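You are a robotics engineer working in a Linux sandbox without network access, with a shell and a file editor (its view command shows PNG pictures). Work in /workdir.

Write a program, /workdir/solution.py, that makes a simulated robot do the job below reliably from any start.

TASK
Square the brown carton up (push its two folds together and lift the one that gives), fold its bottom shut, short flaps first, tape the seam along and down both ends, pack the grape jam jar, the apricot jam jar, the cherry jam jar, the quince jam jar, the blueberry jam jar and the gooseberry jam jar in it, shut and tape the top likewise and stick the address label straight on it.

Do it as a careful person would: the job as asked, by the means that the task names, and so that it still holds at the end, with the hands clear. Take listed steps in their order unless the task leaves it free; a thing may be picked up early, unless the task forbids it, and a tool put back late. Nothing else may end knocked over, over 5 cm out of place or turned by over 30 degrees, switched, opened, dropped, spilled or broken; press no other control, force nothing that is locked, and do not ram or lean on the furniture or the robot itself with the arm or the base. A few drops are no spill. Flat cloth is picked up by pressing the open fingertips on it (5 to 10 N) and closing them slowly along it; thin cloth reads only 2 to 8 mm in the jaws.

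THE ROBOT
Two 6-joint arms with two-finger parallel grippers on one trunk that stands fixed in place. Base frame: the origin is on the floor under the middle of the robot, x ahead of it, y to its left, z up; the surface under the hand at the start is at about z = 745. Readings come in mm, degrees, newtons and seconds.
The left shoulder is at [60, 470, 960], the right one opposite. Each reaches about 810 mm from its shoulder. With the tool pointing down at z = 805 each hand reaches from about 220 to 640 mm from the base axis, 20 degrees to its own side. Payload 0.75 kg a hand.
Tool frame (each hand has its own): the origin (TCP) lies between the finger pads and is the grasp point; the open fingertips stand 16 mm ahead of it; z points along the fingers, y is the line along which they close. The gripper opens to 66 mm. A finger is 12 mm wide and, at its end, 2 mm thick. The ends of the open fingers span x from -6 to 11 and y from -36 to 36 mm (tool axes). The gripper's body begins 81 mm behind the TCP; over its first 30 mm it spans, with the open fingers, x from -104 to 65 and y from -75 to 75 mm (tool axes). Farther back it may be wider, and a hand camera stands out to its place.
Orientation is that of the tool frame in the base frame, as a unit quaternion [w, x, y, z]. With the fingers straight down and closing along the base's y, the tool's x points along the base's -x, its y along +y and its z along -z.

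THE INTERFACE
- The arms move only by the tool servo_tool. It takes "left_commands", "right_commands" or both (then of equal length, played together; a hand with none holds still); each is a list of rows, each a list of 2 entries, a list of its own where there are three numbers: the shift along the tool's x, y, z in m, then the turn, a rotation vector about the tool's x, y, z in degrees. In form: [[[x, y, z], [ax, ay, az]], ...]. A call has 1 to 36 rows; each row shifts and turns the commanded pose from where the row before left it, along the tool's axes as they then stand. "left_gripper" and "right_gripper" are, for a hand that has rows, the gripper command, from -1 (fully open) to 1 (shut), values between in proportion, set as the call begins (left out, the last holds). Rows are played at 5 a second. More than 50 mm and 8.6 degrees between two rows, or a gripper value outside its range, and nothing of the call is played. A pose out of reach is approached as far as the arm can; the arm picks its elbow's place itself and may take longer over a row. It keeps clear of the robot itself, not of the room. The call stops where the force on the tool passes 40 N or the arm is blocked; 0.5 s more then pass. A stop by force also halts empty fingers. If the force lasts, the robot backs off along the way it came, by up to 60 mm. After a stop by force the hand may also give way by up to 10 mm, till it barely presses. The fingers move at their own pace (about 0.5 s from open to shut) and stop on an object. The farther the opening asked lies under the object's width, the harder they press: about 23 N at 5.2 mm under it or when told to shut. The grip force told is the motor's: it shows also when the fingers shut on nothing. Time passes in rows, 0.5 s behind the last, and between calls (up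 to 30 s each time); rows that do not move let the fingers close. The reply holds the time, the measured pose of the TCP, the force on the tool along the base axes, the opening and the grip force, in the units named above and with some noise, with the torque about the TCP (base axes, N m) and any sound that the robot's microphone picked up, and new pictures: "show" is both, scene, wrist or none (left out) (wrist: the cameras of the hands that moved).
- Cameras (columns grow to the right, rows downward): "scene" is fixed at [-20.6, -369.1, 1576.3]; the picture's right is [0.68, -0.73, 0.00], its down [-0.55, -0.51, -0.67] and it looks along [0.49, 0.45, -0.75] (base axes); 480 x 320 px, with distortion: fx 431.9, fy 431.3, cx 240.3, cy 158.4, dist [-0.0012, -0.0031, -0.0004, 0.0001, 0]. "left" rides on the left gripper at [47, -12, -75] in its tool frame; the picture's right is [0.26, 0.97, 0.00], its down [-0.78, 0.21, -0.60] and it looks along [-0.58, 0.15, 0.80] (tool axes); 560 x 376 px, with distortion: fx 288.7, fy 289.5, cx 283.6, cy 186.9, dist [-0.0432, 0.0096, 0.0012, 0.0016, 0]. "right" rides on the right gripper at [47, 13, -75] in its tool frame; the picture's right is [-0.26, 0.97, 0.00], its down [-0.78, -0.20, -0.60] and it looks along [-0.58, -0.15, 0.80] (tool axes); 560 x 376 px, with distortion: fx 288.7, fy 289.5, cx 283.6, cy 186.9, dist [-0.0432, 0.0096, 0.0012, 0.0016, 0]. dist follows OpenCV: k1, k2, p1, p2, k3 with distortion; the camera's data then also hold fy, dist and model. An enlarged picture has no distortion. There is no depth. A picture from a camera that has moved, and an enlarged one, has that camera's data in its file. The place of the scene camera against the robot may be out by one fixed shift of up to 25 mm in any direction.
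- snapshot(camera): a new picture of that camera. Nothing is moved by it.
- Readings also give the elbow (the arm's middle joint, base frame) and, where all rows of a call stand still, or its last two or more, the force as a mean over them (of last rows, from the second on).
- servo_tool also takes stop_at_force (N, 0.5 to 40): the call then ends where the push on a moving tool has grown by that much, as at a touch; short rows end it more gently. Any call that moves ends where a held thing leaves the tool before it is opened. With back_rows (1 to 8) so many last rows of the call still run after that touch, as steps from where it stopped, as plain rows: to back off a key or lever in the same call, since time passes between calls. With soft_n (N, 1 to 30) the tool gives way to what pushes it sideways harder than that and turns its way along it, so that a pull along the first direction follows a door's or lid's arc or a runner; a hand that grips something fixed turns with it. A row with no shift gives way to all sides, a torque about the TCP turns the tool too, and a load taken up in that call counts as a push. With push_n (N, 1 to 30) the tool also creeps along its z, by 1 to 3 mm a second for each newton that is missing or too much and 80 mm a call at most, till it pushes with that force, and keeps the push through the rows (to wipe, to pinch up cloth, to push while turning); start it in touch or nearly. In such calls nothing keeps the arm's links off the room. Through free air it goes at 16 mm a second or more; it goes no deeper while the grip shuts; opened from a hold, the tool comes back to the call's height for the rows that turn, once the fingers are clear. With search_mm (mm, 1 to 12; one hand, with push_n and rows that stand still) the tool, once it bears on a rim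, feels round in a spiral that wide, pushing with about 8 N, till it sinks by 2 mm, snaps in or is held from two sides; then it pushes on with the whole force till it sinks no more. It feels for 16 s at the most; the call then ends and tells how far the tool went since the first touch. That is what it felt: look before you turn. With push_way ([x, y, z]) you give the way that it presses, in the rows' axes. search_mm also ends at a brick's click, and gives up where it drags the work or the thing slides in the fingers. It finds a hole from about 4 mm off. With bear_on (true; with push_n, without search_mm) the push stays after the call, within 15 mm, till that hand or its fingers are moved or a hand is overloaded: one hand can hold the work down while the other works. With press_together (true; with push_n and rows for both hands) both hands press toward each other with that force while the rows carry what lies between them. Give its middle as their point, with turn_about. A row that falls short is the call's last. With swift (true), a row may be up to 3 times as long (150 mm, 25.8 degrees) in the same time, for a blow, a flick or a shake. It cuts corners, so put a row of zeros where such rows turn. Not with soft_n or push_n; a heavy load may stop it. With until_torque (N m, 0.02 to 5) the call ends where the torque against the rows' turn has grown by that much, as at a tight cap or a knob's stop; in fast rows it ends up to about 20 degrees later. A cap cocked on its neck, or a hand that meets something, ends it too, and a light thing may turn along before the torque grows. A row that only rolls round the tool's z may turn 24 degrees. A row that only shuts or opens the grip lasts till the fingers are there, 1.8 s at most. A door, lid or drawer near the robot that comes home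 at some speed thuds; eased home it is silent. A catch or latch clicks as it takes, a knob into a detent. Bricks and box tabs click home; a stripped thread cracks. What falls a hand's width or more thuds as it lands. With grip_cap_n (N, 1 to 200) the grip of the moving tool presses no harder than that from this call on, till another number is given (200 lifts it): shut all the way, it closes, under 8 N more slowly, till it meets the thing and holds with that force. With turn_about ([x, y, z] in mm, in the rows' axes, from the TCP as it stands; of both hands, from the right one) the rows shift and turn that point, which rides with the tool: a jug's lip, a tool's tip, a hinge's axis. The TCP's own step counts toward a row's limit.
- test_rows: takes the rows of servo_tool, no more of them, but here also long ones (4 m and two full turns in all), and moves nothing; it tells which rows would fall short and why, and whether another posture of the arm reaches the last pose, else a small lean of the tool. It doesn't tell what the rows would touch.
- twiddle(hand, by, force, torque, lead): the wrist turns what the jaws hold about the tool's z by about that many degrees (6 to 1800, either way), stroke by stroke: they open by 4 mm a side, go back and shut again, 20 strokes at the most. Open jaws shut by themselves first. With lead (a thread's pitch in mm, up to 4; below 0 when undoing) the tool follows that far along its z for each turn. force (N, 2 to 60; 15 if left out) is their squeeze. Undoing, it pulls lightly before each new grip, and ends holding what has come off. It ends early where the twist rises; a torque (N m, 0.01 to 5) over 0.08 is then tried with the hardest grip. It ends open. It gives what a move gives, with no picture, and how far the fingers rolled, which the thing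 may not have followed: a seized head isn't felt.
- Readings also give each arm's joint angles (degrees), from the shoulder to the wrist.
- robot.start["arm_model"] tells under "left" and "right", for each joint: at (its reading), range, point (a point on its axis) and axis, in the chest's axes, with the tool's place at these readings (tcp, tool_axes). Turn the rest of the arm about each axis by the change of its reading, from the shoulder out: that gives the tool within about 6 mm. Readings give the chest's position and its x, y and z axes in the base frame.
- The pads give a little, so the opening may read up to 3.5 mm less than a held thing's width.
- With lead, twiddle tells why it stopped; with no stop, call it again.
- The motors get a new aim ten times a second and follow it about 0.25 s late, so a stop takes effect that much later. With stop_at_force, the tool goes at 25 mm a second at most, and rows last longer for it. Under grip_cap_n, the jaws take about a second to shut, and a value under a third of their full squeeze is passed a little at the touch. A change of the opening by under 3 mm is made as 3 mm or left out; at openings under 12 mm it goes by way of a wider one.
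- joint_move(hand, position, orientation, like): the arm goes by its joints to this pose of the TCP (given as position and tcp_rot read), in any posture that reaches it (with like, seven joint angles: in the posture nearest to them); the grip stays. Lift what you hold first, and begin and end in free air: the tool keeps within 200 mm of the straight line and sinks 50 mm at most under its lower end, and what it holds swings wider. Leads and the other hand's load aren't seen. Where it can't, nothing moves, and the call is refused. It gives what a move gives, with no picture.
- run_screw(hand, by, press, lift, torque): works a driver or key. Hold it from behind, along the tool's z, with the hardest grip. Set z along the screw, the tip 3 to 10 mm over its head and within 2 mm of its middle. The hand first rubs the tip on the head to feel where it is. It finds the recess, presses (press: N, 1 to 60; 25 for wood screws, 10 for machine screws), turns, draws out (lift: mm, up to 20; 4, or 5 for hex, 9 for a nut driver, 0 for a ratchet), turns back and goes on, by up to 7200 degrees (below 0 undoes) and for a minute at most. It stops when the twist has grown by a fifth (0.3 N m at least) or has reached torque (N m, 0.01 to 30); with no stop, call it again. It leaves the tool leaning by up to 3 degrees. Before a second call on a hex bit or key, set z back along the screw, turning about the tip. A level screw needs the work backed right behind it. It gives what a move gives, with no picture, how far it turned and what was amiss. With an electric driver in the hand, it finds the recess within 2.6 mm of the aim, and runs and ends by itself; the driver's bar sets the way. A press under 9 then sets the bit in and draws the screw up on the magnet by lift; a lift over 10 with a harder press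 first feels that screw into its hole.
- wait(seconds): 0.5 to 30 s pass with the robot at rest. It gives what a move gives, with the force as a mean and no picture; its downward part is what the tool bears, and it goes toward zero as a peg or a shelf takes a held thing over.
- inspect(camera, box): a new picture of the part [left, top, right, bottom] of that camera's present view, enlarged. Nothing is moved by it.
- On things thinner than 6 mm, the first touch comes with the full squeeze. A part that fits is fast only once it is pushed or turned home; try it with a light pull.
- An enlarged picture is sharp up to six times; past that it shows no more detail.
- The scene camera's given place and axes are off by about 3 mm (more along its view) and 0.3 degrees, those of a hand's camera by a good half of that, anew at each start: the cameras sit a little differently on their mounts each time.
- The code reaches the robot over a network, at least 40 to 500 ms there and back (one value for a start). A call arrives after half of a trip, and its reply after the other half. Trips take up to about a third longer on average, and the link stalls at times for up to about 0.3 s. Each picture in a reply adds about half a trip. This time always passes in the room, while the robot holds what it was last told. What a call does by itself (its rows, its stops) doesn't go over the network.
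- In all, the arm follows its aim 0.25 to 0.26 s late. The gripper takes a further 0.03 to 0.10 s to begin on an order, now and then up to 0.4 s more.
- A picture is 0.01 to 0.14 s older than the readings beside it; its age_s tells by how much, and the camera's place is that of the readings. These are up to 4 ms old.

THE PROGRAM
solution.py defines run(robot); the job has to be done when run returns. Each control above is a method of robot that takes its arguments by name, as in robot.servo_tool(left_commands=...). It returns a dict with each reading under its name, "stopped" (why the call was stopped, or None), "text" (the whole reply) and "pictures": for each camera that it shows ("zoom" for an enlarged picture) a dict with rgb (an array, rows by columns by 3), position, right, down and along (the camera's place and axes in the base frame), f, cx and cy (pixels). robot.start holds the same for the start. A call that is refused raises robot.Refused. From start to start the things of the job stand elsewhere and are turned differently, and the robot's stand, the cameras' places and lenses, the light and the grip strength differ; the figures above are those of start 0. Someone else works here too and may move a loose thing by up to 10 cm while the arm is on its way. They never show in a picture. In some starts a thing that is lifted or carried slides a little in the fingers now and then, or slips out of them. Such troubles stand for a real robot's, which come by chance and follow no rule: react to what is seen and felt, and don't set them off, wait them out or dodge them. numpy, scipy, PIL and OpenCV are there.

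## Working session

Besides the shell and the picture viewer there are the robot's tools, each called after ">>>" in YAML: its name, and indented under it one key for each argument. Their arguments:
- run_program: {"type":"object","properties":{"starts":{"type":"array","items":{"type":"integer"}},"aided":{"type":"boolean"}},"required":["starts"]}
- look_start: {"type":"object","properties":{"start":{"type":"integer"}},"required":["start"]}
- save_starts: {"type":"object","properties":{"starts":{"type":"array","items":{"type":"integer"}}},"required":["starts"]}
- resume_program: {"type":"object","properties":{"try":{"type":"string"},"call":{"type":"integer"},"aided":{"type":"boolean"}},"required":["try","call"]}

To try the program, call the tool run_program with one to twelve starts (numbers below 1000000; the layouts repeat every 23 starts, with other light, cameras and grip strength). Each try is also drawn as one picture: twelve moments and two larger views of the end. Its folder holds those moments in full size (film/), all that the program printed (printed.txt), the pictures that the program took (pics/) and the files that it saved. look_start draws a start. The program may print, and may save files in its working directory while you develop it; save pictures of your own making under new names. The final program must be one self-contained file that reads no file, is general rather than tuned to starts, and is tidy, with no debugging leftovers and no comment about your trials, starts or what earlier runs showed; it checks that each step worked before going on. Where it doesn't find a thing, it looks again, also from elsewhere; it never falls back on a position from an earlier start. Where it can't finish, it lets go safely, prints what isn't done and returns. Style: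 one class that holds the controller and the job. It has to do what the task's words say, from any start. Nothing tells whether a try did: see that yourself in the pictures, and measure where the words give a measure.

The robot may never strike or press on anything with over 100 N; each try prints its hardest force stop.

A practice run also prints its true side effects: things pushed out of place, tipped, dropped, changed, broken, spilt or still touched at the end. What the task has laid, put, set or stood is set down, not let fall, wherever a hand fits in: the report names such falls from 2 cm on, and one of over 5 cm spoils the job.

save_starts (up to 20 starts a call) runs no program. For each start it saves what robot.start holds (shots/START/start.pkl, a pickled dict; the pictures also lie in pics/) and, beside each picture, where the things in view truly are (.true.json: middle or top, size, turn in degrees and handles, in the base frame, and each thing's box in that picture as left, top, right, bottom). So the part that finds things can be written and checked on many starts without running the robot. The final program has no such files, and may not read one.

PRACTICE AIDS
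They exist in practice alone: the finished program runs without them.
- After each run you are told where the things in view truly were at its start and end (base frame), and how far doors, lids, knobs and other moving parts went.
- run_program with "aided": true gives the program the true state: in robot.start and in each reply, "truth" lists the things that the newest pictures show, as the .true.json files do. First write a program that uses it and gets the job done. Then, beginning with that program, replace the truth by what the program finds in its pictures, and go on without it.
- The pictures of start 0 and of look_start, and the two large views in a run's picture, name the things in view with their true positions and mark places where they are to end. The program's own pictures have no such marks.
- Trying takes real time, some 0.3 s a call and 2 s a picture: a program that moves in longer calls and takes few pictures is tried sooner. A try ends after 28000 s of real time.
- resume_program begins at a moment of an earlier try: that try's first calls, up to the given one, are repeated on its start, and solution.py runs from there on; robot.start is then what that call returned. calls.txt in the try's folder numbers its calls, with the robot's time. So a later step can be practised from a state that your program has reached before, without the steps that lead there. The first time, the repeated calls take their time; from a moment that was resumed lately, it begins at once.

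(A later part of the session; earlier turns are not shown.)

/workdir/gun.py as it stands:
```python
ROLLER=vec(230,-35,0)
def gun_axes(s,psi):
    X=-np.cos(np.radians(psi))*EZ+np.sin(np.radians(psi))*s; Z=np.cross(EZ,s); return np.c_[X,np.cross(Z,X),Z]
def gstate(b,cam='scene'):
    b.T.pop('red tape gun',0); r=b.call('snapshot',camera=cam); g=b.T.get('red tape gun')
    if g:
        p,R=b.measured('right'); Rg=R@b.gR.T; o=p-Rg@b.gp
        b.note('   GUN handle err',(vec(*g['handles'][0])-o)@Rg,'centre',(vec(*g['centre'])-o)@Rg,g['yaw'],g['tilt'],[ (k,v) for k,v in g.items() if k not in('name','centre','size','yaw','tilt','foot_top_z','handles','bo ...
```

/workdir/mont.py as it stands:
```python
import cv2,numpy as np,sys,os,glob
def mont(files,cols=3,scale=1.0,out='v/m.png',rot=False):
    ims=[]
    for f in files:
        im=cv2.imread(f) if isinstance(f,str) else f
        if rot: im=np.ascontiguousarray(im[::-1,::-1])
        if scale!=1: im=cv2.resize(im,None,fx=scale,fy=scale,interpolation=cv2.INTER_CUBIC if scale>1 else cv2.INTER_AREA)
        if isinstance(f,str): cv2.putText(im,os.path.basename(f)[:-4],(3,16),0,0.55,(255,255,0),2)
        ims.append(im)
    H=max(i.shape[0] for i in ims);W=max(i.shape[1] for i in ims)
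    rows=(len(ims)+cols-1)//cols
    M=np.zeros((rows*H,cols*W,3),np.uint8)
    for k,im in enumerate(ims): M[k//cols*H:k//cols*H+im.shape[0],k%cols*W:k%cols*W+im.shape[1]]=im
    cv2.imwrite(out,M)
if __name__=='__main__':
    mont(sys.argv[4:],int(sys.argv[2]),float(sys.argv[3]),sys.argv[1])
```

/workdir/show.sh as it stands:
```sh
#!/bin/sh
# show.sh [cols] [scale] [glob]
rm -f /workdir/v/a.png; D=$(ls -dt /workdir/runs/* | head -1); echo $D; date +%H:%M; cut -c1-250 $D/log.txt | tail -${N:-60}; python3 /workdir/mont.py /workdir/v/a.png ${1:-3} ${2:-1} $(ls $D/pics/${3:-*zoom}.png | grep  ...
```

```bash
cd /workdir && ./show.sh 3 1 '*'
```

```text
/workdir/runs/030_start4
01:50
   STATE  carton:[317, 37, 747] y0.0 t0 kbf=0 kw=178 fbf=0 ftf=0 inside:[317, -5, 818] y0.0 tNone lbf=0 ltf=0 lw=2
16 swing t26 |l [321 179 806] e[4 -2 6] r[0 -1 0] F[0 0 4] w66
17 swing t28 |r [317 -106 796] e[0 1 -4] r[-1 0 1] F[5 9 -5] w0
18 play t30 |l [316 178 775] e[-1 -1 0] r[0 0 0] F[2 -3 -3] w66 |r [318 -104 776] e[1 1 0] r[0 0 0] F[0 1 0] w66
19 play t32 |l [316 179 760] e[-1 0 0] r[0 0 0] F[1 -1 0] w66 |r [318 -104 761] e[1 2 1] r[0 0 0] F[1 0 1] w66
20 play t34 |l [317 167 759] e[0 3 -1] r[0 0 0] F[-2 4 -2] w66 |r [318 -93 760] e[1 -3 0] r[0 0 0] F[-3 -4 0] w66
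21 play t36 |l [333 175 760] e[0 3 0] r[0 0 0] F[-3 4 -1] w66 |r [335 -86 759] e[2 -3 -1] r[0 0 0] F[-3 -5 0] w66
22 play t40 |l [333 193 820] e[0 1 0] r[0 0 0] F[-1 1 -1] w66 |r [332 -101 819] e[-1 1 -2] r[0 0 0] F[1 1 -2] w66
   STATE  carton:[333, 47, 747] y1.0 t0 kbf=0 fbf=-0 ftf=0.1 inside:[334, 5, 819] y1.0 tNone lbf=0.1 ltf=0.1 lw=2
[233.3  45.2 745. ] [573.2  51.2 745. ]
24 swing t42 |r [224 35 817] e[1 0 5] r[0 0 -1] F[-4 -12 2] w66
25 swing t45 |l [548 72 878] e[-1 0 5] r[0 0 0] F[-12 6 1] w66
26 swing t46 |l [551 68 814] e[2 -3 11] r[0 -1 0] F[2 -1 3] w66
27 play t48 |l [549 69 778] e[-1 -2 4] r[0 0 0] F[0 0 1] w66 |r [224 34 775] e[1 -1 2] r[0 0 0] F[-1 -4 1] w0
28 play t51 |l [549 69 761] e[0 -2 3] r[0 0 0] F[-2 2 1] w66 |r [223 35 757] e[0 -1 1] r[0 0 0] F[-2 -9 1] w0
table at -1.500451582503615 -4.197117726957799
29 play t54 |r [232 35 758] e[1 -1 2] r[0 0 0] F[-3 -8 0] w0
   STATE  carton:[334, 47, 750] y1.0 t2 kbf=0 ktf=0 kw=178 inside:[336, 5, 822] y1.0 tNone lbf=0.1 ltf=0.1 lw=2 rtf=0
31 play t57 |l [547 71 763] e[-3 0 -5] r[0 0 0] F[4 -2 -4] w66
32 play t58 |l [549 71 769] e[0 0 1] r[0 0 0] F[1 -3 -2] w66
MARK b call 32
33 play t63 |l [526 71 770] e[2 0 2] r[0 0 0] F[1 -1 -2] w66 |r [243 37 759] e[-2 1 3] r[0 0 0] F[-3 -6 0] w0
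   STATE  carton:[341, 48, 747] y0.0 t0 kbf=0 ktf=0 kw=178 fbf=0 inside:[341, 6, 818] y0.0 tNone lbf=0.1 ltf=0.1 lw=2
34 play t66 |l [522 70 778] e[0 0 0] r[0 0 0] F[0 0 -2] w66 |r [246 38 759] e[-2 2 2] r[0 0 0] F[-2 -3 1] w0
   STATE  carton:[343, 48, 747] y0.0 t0 kbf=0 ktf=0 kw=178 fbf=0 inside:[343, 6, 818] y0.0 tNone lbf=0.1 ltf=0.1 lw=2
35 play t69 |l [519 70 788] e[1 -1 0] r[0 0 0] F[-1 1 -2] w66 |r [246 38 759] e[-2 2 2] r[0 0 0] F[-2 -3 0] w0
   STATE  carton:[343, 48, 747] y0.0 t0 kbf=0 ktf=0 kw=178 fbf=0 inside:[344, 6, 818] y0.0 tNone lbf=0.1 ltf=0.1 lw=2
36 play t73 |l [514 71 801] e[1 0 1] r[0 0 0] F[-2 1 -1] w66 |r [245 37 759] e[-2 2 3] r[0 0 0] F[-4 -9 1] w0
   STATE  carton:[343, 48, 747] y0.0 t0 kbf=0 ktf=0 kw=178 fbf=0 inside:[344, 6, 818] y0.0 tNone lbf=0.1 ltf=0.1 lw=2
37 play t76 |l [510 70 813] e[1 -1 1] r[0 0 0] F[-3 0 -2] w66 |r [247 37 759] e[-1 2 3] r[0 0 0] F[-3 -6 0] w0
   STATE  carton:[343, 48, 747] y0.0 t0 kbf=0 ktf=0 kw=178 fbf=0 inside:[344, 6, 818] y0.0 tNone lbf=0.1 ltf=0.1 lw=2
```

```bash
cd /workdir && ls && wc -l core.py dev.py sk.py gun.py e13.py
```

```text
__pycache__
ana.py
bot.py
cal.pkl
cal1.py
cal2.py
cal3.py
cal4.py
cal5.py
cal6.py
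cal7.py
core.py
dev.py
e1.py
e10.py
e11.py
e12.py
e13.py
e2.py
e3.py
e4.py
e5.py
e6.py
e7.py
e8.py
e9.py
gun.py
kin.py
lay.py
mk.sh
mont.py
mosaic.py
pics
runs
savecal.py
shots
show.sh
sk.py
solution.py
start0
t1.py
t2.py
v
  549 core.py
   89 dev.py
   44 sk.py
    8 gun.py
   25 e13.py
  715 total
```

```bash
cd /workdir && cat core.py
```

```text
"""Set up a flat carton, pack six jam jars in it, tape it shut and label it."""
import itertools

import cv2
import numpy as np
from scipy.optimize import least_squares
from scipy.spatial.transform import Rotation

HANDS = ("left", "right")
EX, EY, EZ = np.eye(3)
TABLE = 745.0

# The arm: its six joints leave out the third reading, which never moves.
SIDE = {"left": -1, "right": 1}
SHOULDER = {"left": np.array([60, 470, 960.0]), "right": np.array([60, -470, 960.0])}
LIMITS = np.array([[-175, 175], [-104, 70], [2, 178], [-175, 175], [-105, 126], [-175, 175.0]])
UPPER_ARM, FOREARM, HAND, ELBOW_BEND = 305.94, 300.0, 199.7, 11.31
FRICTION = np.array([0.27, 0.62, 0.45, 0.1, 0.13, 0.3])
SAG = np.array([0, 1.66, 1.42, 5, 4, 10])
NO_LOAD = 0.0, np.zeros(3)

# The carton's half sizes outside, and its board.
LONG, SHORT, HIGH, BOARD = 103.5, 73.5, 48.5, 3.5


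def vec(*a):
    return np.array(a, float)


def unit(v):
    return np.asarray(v, float) / np.linalg.norm(v)


def rot(axis, degrees):
    return cv2.Rodrigues(np.asarray(axis, float) * np.radians(degrees))[0]


def rotvec(R):
    return Rotation.from_matrix(R).as_rotvec(degrees=True)


def cos(degrees):
    return np.cos(np.radians(degrees))


def sin(degrees):
    return np.sin(np.radians(degrees))


def wrap(degrees):
    return (degrees + 180) % 360 - 180


def frame(z, x=None, y=None):
    """Axes with the given z, and x or y as near as may be to the one given."""
    z = unit(z)
    if x is None:
        x = np.cross(y, z)
    x = unit(x - z * (z @ x))
    return np.c_[x, np.cross(z, x), z]


def down(yaw=0.0, pitch=0.0, roll=0.0):
    """Tool axes with the fingers down; a negative pitch leans them toward the yaw's way."""
    return rot(EZ, yaw) @ rot(EY, pitch) @ rot(EX, roll) @ np.diag([-1.0, 1, -1])


def chain(hand, q):
    """Elbow, wrist, tool axes and joint axes at these joint angles."""
    s = SIDE[hand]
    R1 = rot(EZ, s * q[0])
    R3 = R1 @ rot(EY, q[1] + q[2])
    R4 = R3 @ rot(EZ, s * q[3])
    R = R4 @ rot(EY, q[4]) @ rot(EZ, s * q[5])
    elbow = SHOULDER[hand] + R1 @ rot(EY, q[1] + ELBOW_BEND) @ EZ * UPPER_ARM
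    axes = np.array([s * EZ, R1[:, 1], R1[:, 1], s * R3[:, 2], R4[:, 1], s * R[:, 2]])
    return elbow, elbow + R3[:, 2] * FOREARM, R, axes


def fk(hand, q):
    _, wrist, R, _ = chain(hand, q)
    return wrist + R[:, 2] * HAND, R


def ik(hand, p, R, near=None, flip=0):
    """Joint angles for a pose: those nearest to `near`, else with the given wrist flip."""
    s = SIDE[hand]
    w = p - R[:, 2] * HAND - SHOULDER[hand]
    d = np.linalg.norm(w)
    if not 60 < d < UPPER_ARM + FOREARM - 1:
        return None
    q1 = np.degrees(np.arctan2(w[1], w[0]))
    lift = np.degrees(np.arccos((UPPER_ARM**2 + d * d - FOREARM**2) / (2 * UPPER_ARM * d)))
    bend = np.degrees(np.arccos((UPPER_ARM**2 + FOREARM**2 - d * d) / (2 * UPPER_ARM * FOREARM)))
    q2 = np.degrees(np.arctan2(np.hypot(w[0], w[1]), w[2])) - lift - ELBOW_BEND
    q3 = 180 - bend + ELBOW_BEND
    M = (rot(EZ, q1) @ rot(EY, q2 + q3)).T @ R
    q4, q6 = np.degrees([np.arctan2(M[1, 2], M[0, 2]), np.arctan2(M[2, 1], -M[2, 0])])
    q5 = np.degrees(np.arccos(np.clip(M[2, 2], -1, 1)))
    both = [vec(s * q1, q2, q3, s * q4, q5, s * q6),
            vec(s * q1, q2, q3, s * wrap(q4 + 180), -q5, s * wrap(q6 + 180))]
    if near is None:
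        return both[flip]
    return min((near + wrap(q - near) for q in both), key=lambda q: abs(q - near).sum())


def margin(q):
    """Degrees left to the nearest joint limit."""
    return -999.0 if q is None else min((q - LIMITS[:, 0]).min(), (LIMITS[:, 1] - q).min())


def sag(hand, q, load):
    """Degrees by which gravity pulls each joint off its command; load is a mass and its place in the tool."""
    elbow, wrist, R, axes = chain(hand, q)
    shoulder = SHOULDER[hand]
    masses = [((shoulder + elbow) / 2, 0.3), ((elbow + wrist) / 2, 0.6), (wrist + R @ vec(-12, 0, 70), 1.0),
              (wrist + R @ (load[1] + HAND * EZ), load[0])]
    out = np.zeros(6)
    for j, (point, first) in enumerate(zip([shoulder] * 2 + [elbow] + [wrist] * 3, (0, 0, 1, 2, 2, 2))):
        out[j] = sum(m * (c - point) for c, m in masses[first:]) @ np.cross(-EZ, axes[j])
    return SAG * out / 1000


def carton_boxes(middle, axes, bottom=70.0, top=70.0):
    """The carton with its flaps standing out by so much; its x is the long way and its z goes to the top."""
    return [block((-LONG, -SHORT, -HIGH - bottom), (LONG, SHORT, HIGH + top), middle, axes)]


def block(low, high, place=(0, 0, 0), axes=np.eye(3)):
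    """A box from corner to corner in the given frame, as its middle, axes and half sizes."""
    low, high = vec(*low), vec(*high)
    return place + axes @ (low + high) / 2, axes, abs(high - low) / 2


def skin(box, spacing=15.0):
    """Points all over the faces of a box."""
    middle, axes, half = box
    grid = np.stack(np.meshgrid(*[np.linspace(-1, 1, 2 + int(2 * h / spacing)) for h in half]), -1).reshape(-1, 3)
    return middle + (grid[abs(grid).max(1) == 1] * half) @ axes.T


def gaps(points, boxes):
    """Each point's distance from the nearest box; negative inside one."""
    out = np.full(len(points), 999.0)
    for middle, axes, half in boxes:
        d = abs((points - middle) @ axes) - half
        out = np.minimum(out, np.sqrt((np.maximum(d, 0) ** 2).sum(1)) + np.minimum(d.max(1), 0))
    return out


# The gripper's body in the tool frame: rail, hand camera, depth camera and motor.
BODY = [block((-22, -75, -108), (22, 75, -81)), block((20, -28, -104), (65, 28, -76)),
        block((-104, -23, -147), (-40, 23, -103)), block((-42, -32, -200), (28, 32, -108))]
BODY_SKIN = np.concatenate([skin(box, 22) for box in BODY])
PLATFORM = block((-300, -700, 780), (175, 700, 833))


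def finger_skin(width, start=0.0):
    """Points on the edges of both tapered fingers, from `start` mm behind their tips."""
    t = np.linspace(start, 90, 7)
    x, inner, outer = np.minimum(6 + 0.33 * t, 30), 0.09 * t, np.minimum(2 + 0.42 * t, 24)
    return np.concatenate([np.c_[a * x, b * (width / 2 + y), 16 - t]
                           for a in (-1, 1) for b in (-1, 1) for y in (inner, outer)])


def arm_shape(hand, q, width=66.0, start=0.0):
    """Points and radii that cover the gripper and the forearm."""
    elbow, wrist, R, _ = chain(hand, q)
    tool = wrist + (np.r_[BODY_SKIN, finger_skin(width, start)] + HAND * EZ) @ R.T
    links = np.linspace(wrist, elbow, 9)
    return np.r_[tool, links], np.r_[np.zeros(len(tool)), np.full(len(links), 42.0)]


def clearance(hand, q, boxes, width=66.0, start=0.0):
    points, radii = arm_shape(hand, q, width, start)
    return (gaps(points, boxes) - radii).min()


def follow(hand, poses, q):
    """Joint angles along the poses, going on from q; None if one is out of reach."""
    out = []
    for p, R in poses:
        q = ik(hand, p, R, q)
        if q is None:
            return None
        out.append(q)
    return np.array(out)


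def ease(hand, poses, boxes=(), width=66.0, start=0.0, q=None):
    """How well a path suits the arm (below 0: not at all), and its joint angles in the best posture."""
    best = -999.0, None
    for first in [q] if q is not None else [ik(hand, *poses[0], flip=f) for f in (0, 1)]:
        angles = None if first is None else follow(hand, poses, first)
        if angles is not None:
            value = min(2 * ((angles - LIMITS[:, 0]).min() - 6), 2 * ((LIMITS[:, 1] - angles).min() - 6),
                        2 * (abs(angles[:, 4]).min() - 10), 2 * (angles[:, 2].min() - 28))
            if value > best[0]:
                best = value, angles
    if best[0] > -20 and len(boxes):
        best = min([best[0]] + [clearance(hand, q, boxes, width, start) - 4 for q in best[1]]), best[1]
    return best


def arms_apart(q):
    """Least distance between the two arms at these joint angles."""
    elbow, wrist, R, _ = chain("left", q["left"])
    p = wrist + HAND * R[:, 2]
    boxes = [(p + R @ middle, R, half) for middle, _, half in BODY]
    boxes += [block((-20, -45, -81), (20, 45, -20), p, R),
              block((-40, -40, -30), (40, 40, FOREARM), wrist, frame(elbow - wrist, x=EZ + 0.01))]
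    return clearance("right", q["right"], boxes)


def project(view, points):
    """Pixels of base-frame points in a view; points behind the camera land far outside."""
    X = (np.asarray(points, float) - view["C"]) @ view["R"]
    z = np.maximum(X[..., 2], 1e-3)
    x, y = np.clip(X[..., 0] / z, -2, 2), np.clip(X[..., 1] / z, -2, 2)
    k1, k2, p1, p2, _ = view["dist"]
    r2 = x * x + y * y
    g = 1 + k1 * r2 + k2 * r2 * r2
    return np.stack([view["cx"] + view["f"] * (x * g + 2 * p1 * x * y + p2 * (r2 + 2 * x * x)),
                     view["cy"] + view["fy"] * (y * g + p1 * (r2 + 2 * y * y) + 2 * p2 * x * y)], -1)


def sample(image, pixels, nearest=False):
    """The image's values at an array of pixels; zero outside."""
    u = np.asarray(pixels, np.float32)
    flat = u if u.ndim == 3 else u.reshape(1, -1, 2)
    out = cv2.remap(image, flat[..., 0], flat[..., 1], cv2.INTER_NEAREST if nearest else cv2.INTER_LINEAR)
    return out.reshape(u.shape[:-1] + image.shape[2:])


class Packer:
    """The controller of both arms, the camera work and the job."""

    def __init__(self, robot):
        self.robot = robot
        self.last = robot.start
        self.offset = {h: np.zeros(6) for h in HANDS}
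        self.mount = {h: np.zeros(6) for h in HANDS}
        self.trim = {h: np.zeros(6) for h in HANDS}
        self.load = {h: NO_LOAD for h in HANDS}
        self.held = {h: () for h in HANDS}
        self.command, self.q, self.slack = {}, {}, {}
        for hand in HANDS:
            self.resync(hand)

    # ------------------------------------------------------------------ arm control

    def call(self, tool, **arguments):
        reply = getattr(self.robot, tool)(**arguments)
        if "left_position" in reply:
            self.last = reply
        return reply

    def read_joints(self, hand):
        return np.delete(np.array(self.last[hand + "_joint angles"], float), 2)

    def read_pose(self, hand):
        w, x, y, z = self.last[hand + "_tcp_rot"]
        return vec(*self.last[hand + "_position"]), Rotation.from_quat([x, y, z, w]).as_matrix()

    def measured(self, hand):
        """Where the tool truly is."""
        return fk(hand, self.read_joints(hand) + self.offset[hand])

    def aim(self, hand):
        """Where the tool was last meant to be."""
        return fk(hand, self.q[hand])

    def resync(self, hand):
        """Take the present pose as the commanded one, as the robot does after a stop."""
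        self.command[hand] = self.read_pose(hand)
        self.q[hand] = self.read_joints(hand) + self.offset[hand]
        self.slack[hand] = np.zeros(6)

    def motor_pose(self, hand, q, slack):
        """The pose to command so that the soft joints come to q against gravity and friction."""
        return fk(hand, q - self.offset[hand] - sag(hand, q, self.load[hand]) + FRICTION * slack + self.trim[hand])

    def line(self, start, waypoints, step=30.0, turn=6.0, about=(0, 0, 0)):
        """Poses along straight legs, on which the tool point `about` moves evenly."""
        (p0, R0), poses = start, []
        for p, R in waypoints:
            R = R0 if R is None else R
            v, a, b = rotvec(R0.T @ R), p0 + R0 @ about, p + R @ about
            n = int(np.ceil(max(1, np.linalg.norm(p - p0) / step, np.linalg.norm(v) / turn)))
            for t in np.arange(1, n + 1) / n:
                Rt = R0 @ rot(v, t)
                poses.append((a + (b - a) * t - Rt @ about, Rt))
            p0, R0 = p, R
        return poses

    def track(self, hand, poses, q):
        """Joint angles along the poses, going on from q; None if one is out of reach."""
        out = []
        for p, R in poses:
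            q = ik(hand, p, R, q)
            if q is None or margin(q - self.offset[hand]) < 1.5:
                return None
            out.append(q)
        return out

    def play(self, paths, grips=None, rest=2, show="none", **options):
        """Move the hands through their lists of poses together, and let them come to rest."""
        count = max(len(poses) for poses in paths.values())
        plans = {}
        for hand, poses in paths.items():
            angles = self.track(hand, poses, self.q[hand])
            if angles is None:
                raise RuntimeError(f"the {hand} hand can't reach its place")
            angles = [self.q[hand]] + angles
            angles += angles[-1:] * (count + rest - len(poses))
            slack, plans[hand] = self.slack[hand], []
            for before, q in zip(angles, angles[1:]):
                slack = np.clip(slack + (q - before) / 0.15, -1, 1)
                plans[hand].append((q, slack))
            if rest:
                plans[hand].append((angles[-1], np.zeros(6)))
        total = len(plans[hand])
        for first in range(0, total, 36):
            arguments = dict(options, show=show if first + 36 >= total else "none")
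            for hand, plan in plans.items():
                rows = []
                for self.q[hand], self.slack[hand] in plan[first:first + 36]:
                    (p0, R0), (p, R) = self.command[hand], self.motor_pose(hand, self.q[hand], self.slack[hand])
                    rows.append([(R0.T @ (p - p0) / 1000).tolist(), rotvec(R0.T @ R).tolist()])
                    self.command[hand] = p, R
                arguments[hand + "_commands"] = rows
                if grips and hand in grips:
                    arguments[hand + "_gripper"] = float(1 - np.clip(grips[hand], 0, 66) / 33)
            reply = self.call("servo_tool", **arguments)
            short = [hand for hand in paths if f"{hand} hand out of reach" in reply["text"]]
            if reply["stopped"] or short:
                for hand in paths if reply["stopped"] else short:
                    self.resync(hand)
                break
        return reply

    def move(self, hand, *waypoints, step=30.0, turn=6.0, about=(0, 0, 0), grip=None, **options):
        poses = self.line(self.aim(hand), waypoints, step, turn, about)
        return self.play({hand: poses}, None if grip is None else {hand: grip}, **options)

    def shift(self, hand, by, **options):
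        return self.move(hand, (self.aim(hand)[0] + by, None), **options)

    def grip(self, hand, width, **options):
        self.play({hand: [self.aim(hand)] * 2}, {hand: width}, **options)
        return self.last[hand + "_gripper_width"]

    def settle(self, hand, within=1.5):
        """Trim away what is left between the aim and the measured pose."""
        for _ in range(2):
            if np.linalg.norm(self.measured(hand)[0] - self.aim(hand)[0]) < within:
                return
            error = self.q[hand] - self.read_joints(hand) - self.offset[hand]
            self.trim[hand] = self.trim[hand] + 0.7 * error
            self.slack[hand] = np.clip(error / 0.2, -1, 1)
            self.play({hand: [self.aim(hand)]})

    def swing(self, hand, q):
        """Go straight to these joint angles, by the joints."""
        self.trim[hand] = np.zeros(6)
        position, axes = self.motor_pose(hand, q, 0)
        x, y, z, w = Rotation.from_matrix(axes).as_quat().tolist()
        reply = self.call("joint_move", hand=hand, position=position.tolist(), orientation=[w, x, y, z],
                          like=np.insert(q - self.offset[hand], 2, 0).tolist())
        self.command[hand], self.q[hand], self.slack[hand] = (position, axes), q, np.zeros(6)
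        if reply["stopped"]:
            self.resync(hand)
        return reply

    def room(self, hand, q, boxes):
        """Distance of the arm and its load from the boxes and from the other arm."""
        room = min(clearance(hand, q, boxes), arms_apart({**self.q, hand: q}))
        if len(self.held[hand]):
            p, R = fk(hand, q)
            room = min(room, gaps(p + self.held[hand] @ R.T, boxes).min())
        return room

    def route(self, hand, goal):
        """Joint angles by way of which the arm gets to the goal through free air."""
        start, boxes = self.q[hand], self.obstacles()
        ends = [(q, self.room(hand, q, boxes)) for q in (start, goal)]

        def free(a, b):
            for q in np.linspace(a, b, 3 + int(abs(b - a).max() / 4))[1:-1]:
                need = min([30] + [room - 3 + 0.5 * abs(q - end).max() for end, room in ends])
                if self.room(hand, q, boxes) < need:
                    return False
            return True

        def exits(q):
            p, R = fk(hand, q)
            ways = [ik(hand, p + up * EZ - back * R[:, 2], R, q) for up, back in ((70, 0), (50, 50), (150, 0), (130, 80))]
            return [[]] + [[way] for way in ways if margin(way) > 6 and free(q, way)]

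        random = np.random.default_rng(0)
        pairs = sorted(itertools.product(exits(start), exits(goal)), key=lambda pair: len(pair[0] + pair[1]))
        for attempt in range(len(pairs) + 400):
            out, back = pairs[attempt % len(pairs)]
            between = []
            if attempt >= len(pairs):
                share = random.random(6) if attempt % 2 else random.random()
                q = start + (goal - start) * share + random.normal([0, -15, -10, 0, 0, 0], [15, 15, 15, 20, 20, 20])
                if margin(q) < 8 or abs(q[4]) < 12 or q[2] < 30:
                    continue
                between = [q]
            legs = (out or [start]) + between + (back or [goal])
            if all(free(a, b) for a, b in zip(legs, legs[1:])):
                return out + between + back + [goal]
        raise RuntimeError(f"the {hand} arm finds no free way")

    def travel(self, hand, goal):
        for q in self.route(hand, goal):
            self.swing(hand, q)

    def go(self, hand, *poses):
        """Travel to the first pose, in the posture that suits all of them best."""
        value, angles = ease(hand, self.line(poses[0], poses))
        if value < -10:
            raise RuntimeError(f"the {hand} hand can't reach its place")
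        self.travel(hand, angles[0])

    # ------------------------------------------------------------------ cameras

    def view(self, picture, hand=None):
        """A picture with its camera's data; a hand's camera is put where it truly is."""
        axes = np.array([picture["right"], picture["down"], picture["along"]], float).T
        view = {"rgb": picture["rgb"], "hand": hand, "f": picture["f"], "fy": picture.get("fy", picture["f"]),
                "cx": picture["cx"], "cy": picture["cy"], "dist": picture.get("dist", (0,) * 5),
                "C": vec(*picture["position"]), "R": Rotation.from_matrix(axes).as_matrix()}
        if hand:
            p, R = self.read_pose(hand)
            view["q"] = ik(hand, p, R, self.read_joints(hand))
            view["in_tool"] = (view["C"] - p) @ R, R.T @ view["R"]
            view["clear"] = self.clear_of_fingers(view["rgb"])
            view["C"], view["R"] = self.camera_pose(view, self.offset[hand], self.mount[hand])
        return view

    def camera_pose(self, view, offset, mount):
        p, R = fk(view["hand"], view["q"] + offset)
        place, axes = view["in_tool"]
        return p + R @ (place + mount[:3]), R @ rot(mount[3:], 1) @ axes

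    def clear_of_fingers(self, rgb):
        """Mask of a hand's picture without the large black shapes at its lower rim."""
        level = cv2.GaussianBlur(rgb.max(2), (0, 0), 1.5)
        dark = (level < 0.27 * np.percentile(level, 85)).astype(np.uint8)
        dark = cv2.morphologyEx(dark, cv2.MORPH_OPEN, np.ones((5, 5)))
        _, parts = cv2.connectedComponents(dark)
        rim = np.r_[parts[-1], parts[110:, 0], parts[110:, -1]]
        fingers = np.isin(parts, rim[rim > 0]).astype(np.uint8)
        return cv2.erode(1 - fingers, np.ones((7, 7)), borderValue=0)

    # ------------------------------------------------------------------ survey and calibration

    def survey(self):
        """Pictures of the whole table from both hands, in varied postures."""
        stations = [(330, 440, 1090, 0, 0), (470, 480, 1090, -45, 8), (400, 400, 1100, -100, 5),
                    (300, 330, 1060, -10, -12), (400, 260, 1080, 35, 12), (330, 190, 1050, 95, 0),
                    (370, 170, 1010, 125, 12), (300, 230, 1090, 60, -10)]
        views = [self.view(self.robot.start["pictures"][h], h) for h in HANDS]
        for k, (x, y, z, yaw, pitch) in enumerate(stations):
            paths = {}
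            for hand, s in SIDE.items():
                pose = vec(x, -s * y, z), down(s * yaw, pitch)
                paths[hand] = self.line(self.aim(hand), [pose], 36, 6.5)
            reply = self.play(paths, {h: 66 for h in HANDS}, show="wrist")
            views += [self.view(reply["pictures"][h], h) for h in HANDS]
        return views

    def table_features(self, view):
        """SIFT features of the view laid flat on the table: places, rays and descriptors."""
        cell, height = 1.25, TABLE + 5
        x, y = np.meshgrid(np.arange(170, 900, cell), np.arange(-750, 750, cell))
        plane = np.stack([x, y, np.full_like(x, height)], -1)
        pixels = project(view, plane)
        flat = sample(cv2.cvtColor(view["rgb"], cv2.COLOR_RGB2GRAY), pixels)
        mask = sample(cv2.erode(view["clear"], np.ones((7, 7))), pixels, nearest=True)
        mask[np.linalg.norm(plane - view["C"], axis=-1) > 2.0 * (view["C"][2] - TABLE)] = 0
        sift = cv2.SIFT_create(contrastThreshold=0.01, edgeThreshold=12)
        keys = {(round(k.pt[0]), round(k.pt[1])): k for k in sift.detect(flat, mask) if k.size > 3}
        for key in keys.values():
            key.angle = 0
        keys, descriptors = sift.compute(flat, list(keys.values()))
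        if len(keys) < 10:
            return None
        places = np.array([[170 + k.pt[0] * cell, -750 + k.pt[1] * cell, height] for k in keys])
        return places, (places - view["C"]) @ view["R"], np.sqrt(descriptors / descriptors.sum(1, keepdims=True))

    def match_features(self, one, other):
        distance = np.sqrt(np.maximum(2 - 2 * one[2] @ other[2].T, 0))
        distance[np.linalg.norm(one[0][:, None] - other[0], axis=2) > 95] = 2
        best, two = distance.argmin(1), np.partition(distance, 1, axis=1)
        mutual = distance.argmin(0)[best] == np.arange(len(best))
        i = np.flatnonzero(mutual & (two[:, 0] < np.minimum(0.85 * two[:, 1], 0.55)))
        if len(i) >= 10:
            _, inliers = cv2.findHomography(one[0][i, :2], other[0][best[i], :2], cv2.RANSAC, 2.5)
            if inliers is not None and inliers.sum() >= 10:
                i = i[inliers[:, 0] > 0][:80]
                return one[1][i], other[1][best[i]]
        return None

    def calibrate(self, views):
        """Find the joints' zero errors and the cameras' seats that make all views agree on the table."""
        features = [self.table_features(v) for v in views]
        pairs, rays = [], []
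        for a in range(len(views)):
            for b in range(a):
                found = features[a] and features[b] and self.match_features(features[a], features[b])
                if found:
                    pairs += [(a, b)] * len(found[0])
                    rays.append(np.stack(found, 1))
        if len(pairs) < 200:
            return False
        pairs, rays = np.array(pairs), np.concatenate(rays)
        spread = np.tile([1.5, 0.4, 0.4, 3, 3, 3, 1.7, 1.7, 1.7, 0.17, 0.17, 0.17], 2)

        def misfit(x):
            x = dict(zip(HANDS, x.reshape(2, 2, 6)))
            C, R = (np.array(a)[pairs] for a in zip(*[self.camera_pose(v, *x[v["hand"]]) for v in views]))
            ways = np.einsum("nkij,nkj->nki", R, rays)
            ways /= -ways[..., 2:]
            gap, parallax = (a[:, 0, :2] - a[:, 1, :2] for a in (C + ways * (C[..., 2:] - TABLE), ways))
            size = np.linalg.norm(parallax, axis=1) + 1e-6
            across = (gap[:, 0] * parallax[:, 1] - gap[:, 1] * parallax[:, 0]) / size
            along = (gap * parallax).sum(1) / size
            on_carton = along - 11.5 * size
            return np.r_[across, np.where(abs(on_carton) < 0.5 * abs(along), on_carton, along)]

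        x = np.ravel([(self.offset[h], self.mount[h]) for h in HANDS])
        for scale in (30, 15, 8, 4, 2, 1.5, 1, 1, 0.8, 0.8, 0.8, 0.8):
            r = misfit(x)
            J = np.array([misfit(x + d) - r for d in np.eye(24) * 1e-3]).T.clip(-0.05, 0.05) / 1e-3
            weight = 0.1 / (scale**2 + r * r)
            x = x - np.linalg.solve(J.T @ (J * weight[:, None]) + np.diag(spread**-2), J.T @ (weight * r) + x / spread**2)
        for hand, (offset, mount) in zip(HANDS, x.reshape(2, 2, 6)):
            self.q[hand] = self.q[hand] + offset - self.offset[hand]
            self.offset[hand], self.mount[hand] = offset, mount
        for view in views:
            view["C"], view["R"] = self.camera_pose(view, self.offset[view["hand"]], self.mount[view["hand"]])
        self.note("calibrated", len(pairs), np.median(abs(misfit(x))), x.reshape(2, 12).round(2).tolist())
        return np.median(abs(misfit(x))) < 1.2

    def note(self, *words):
        pass
```

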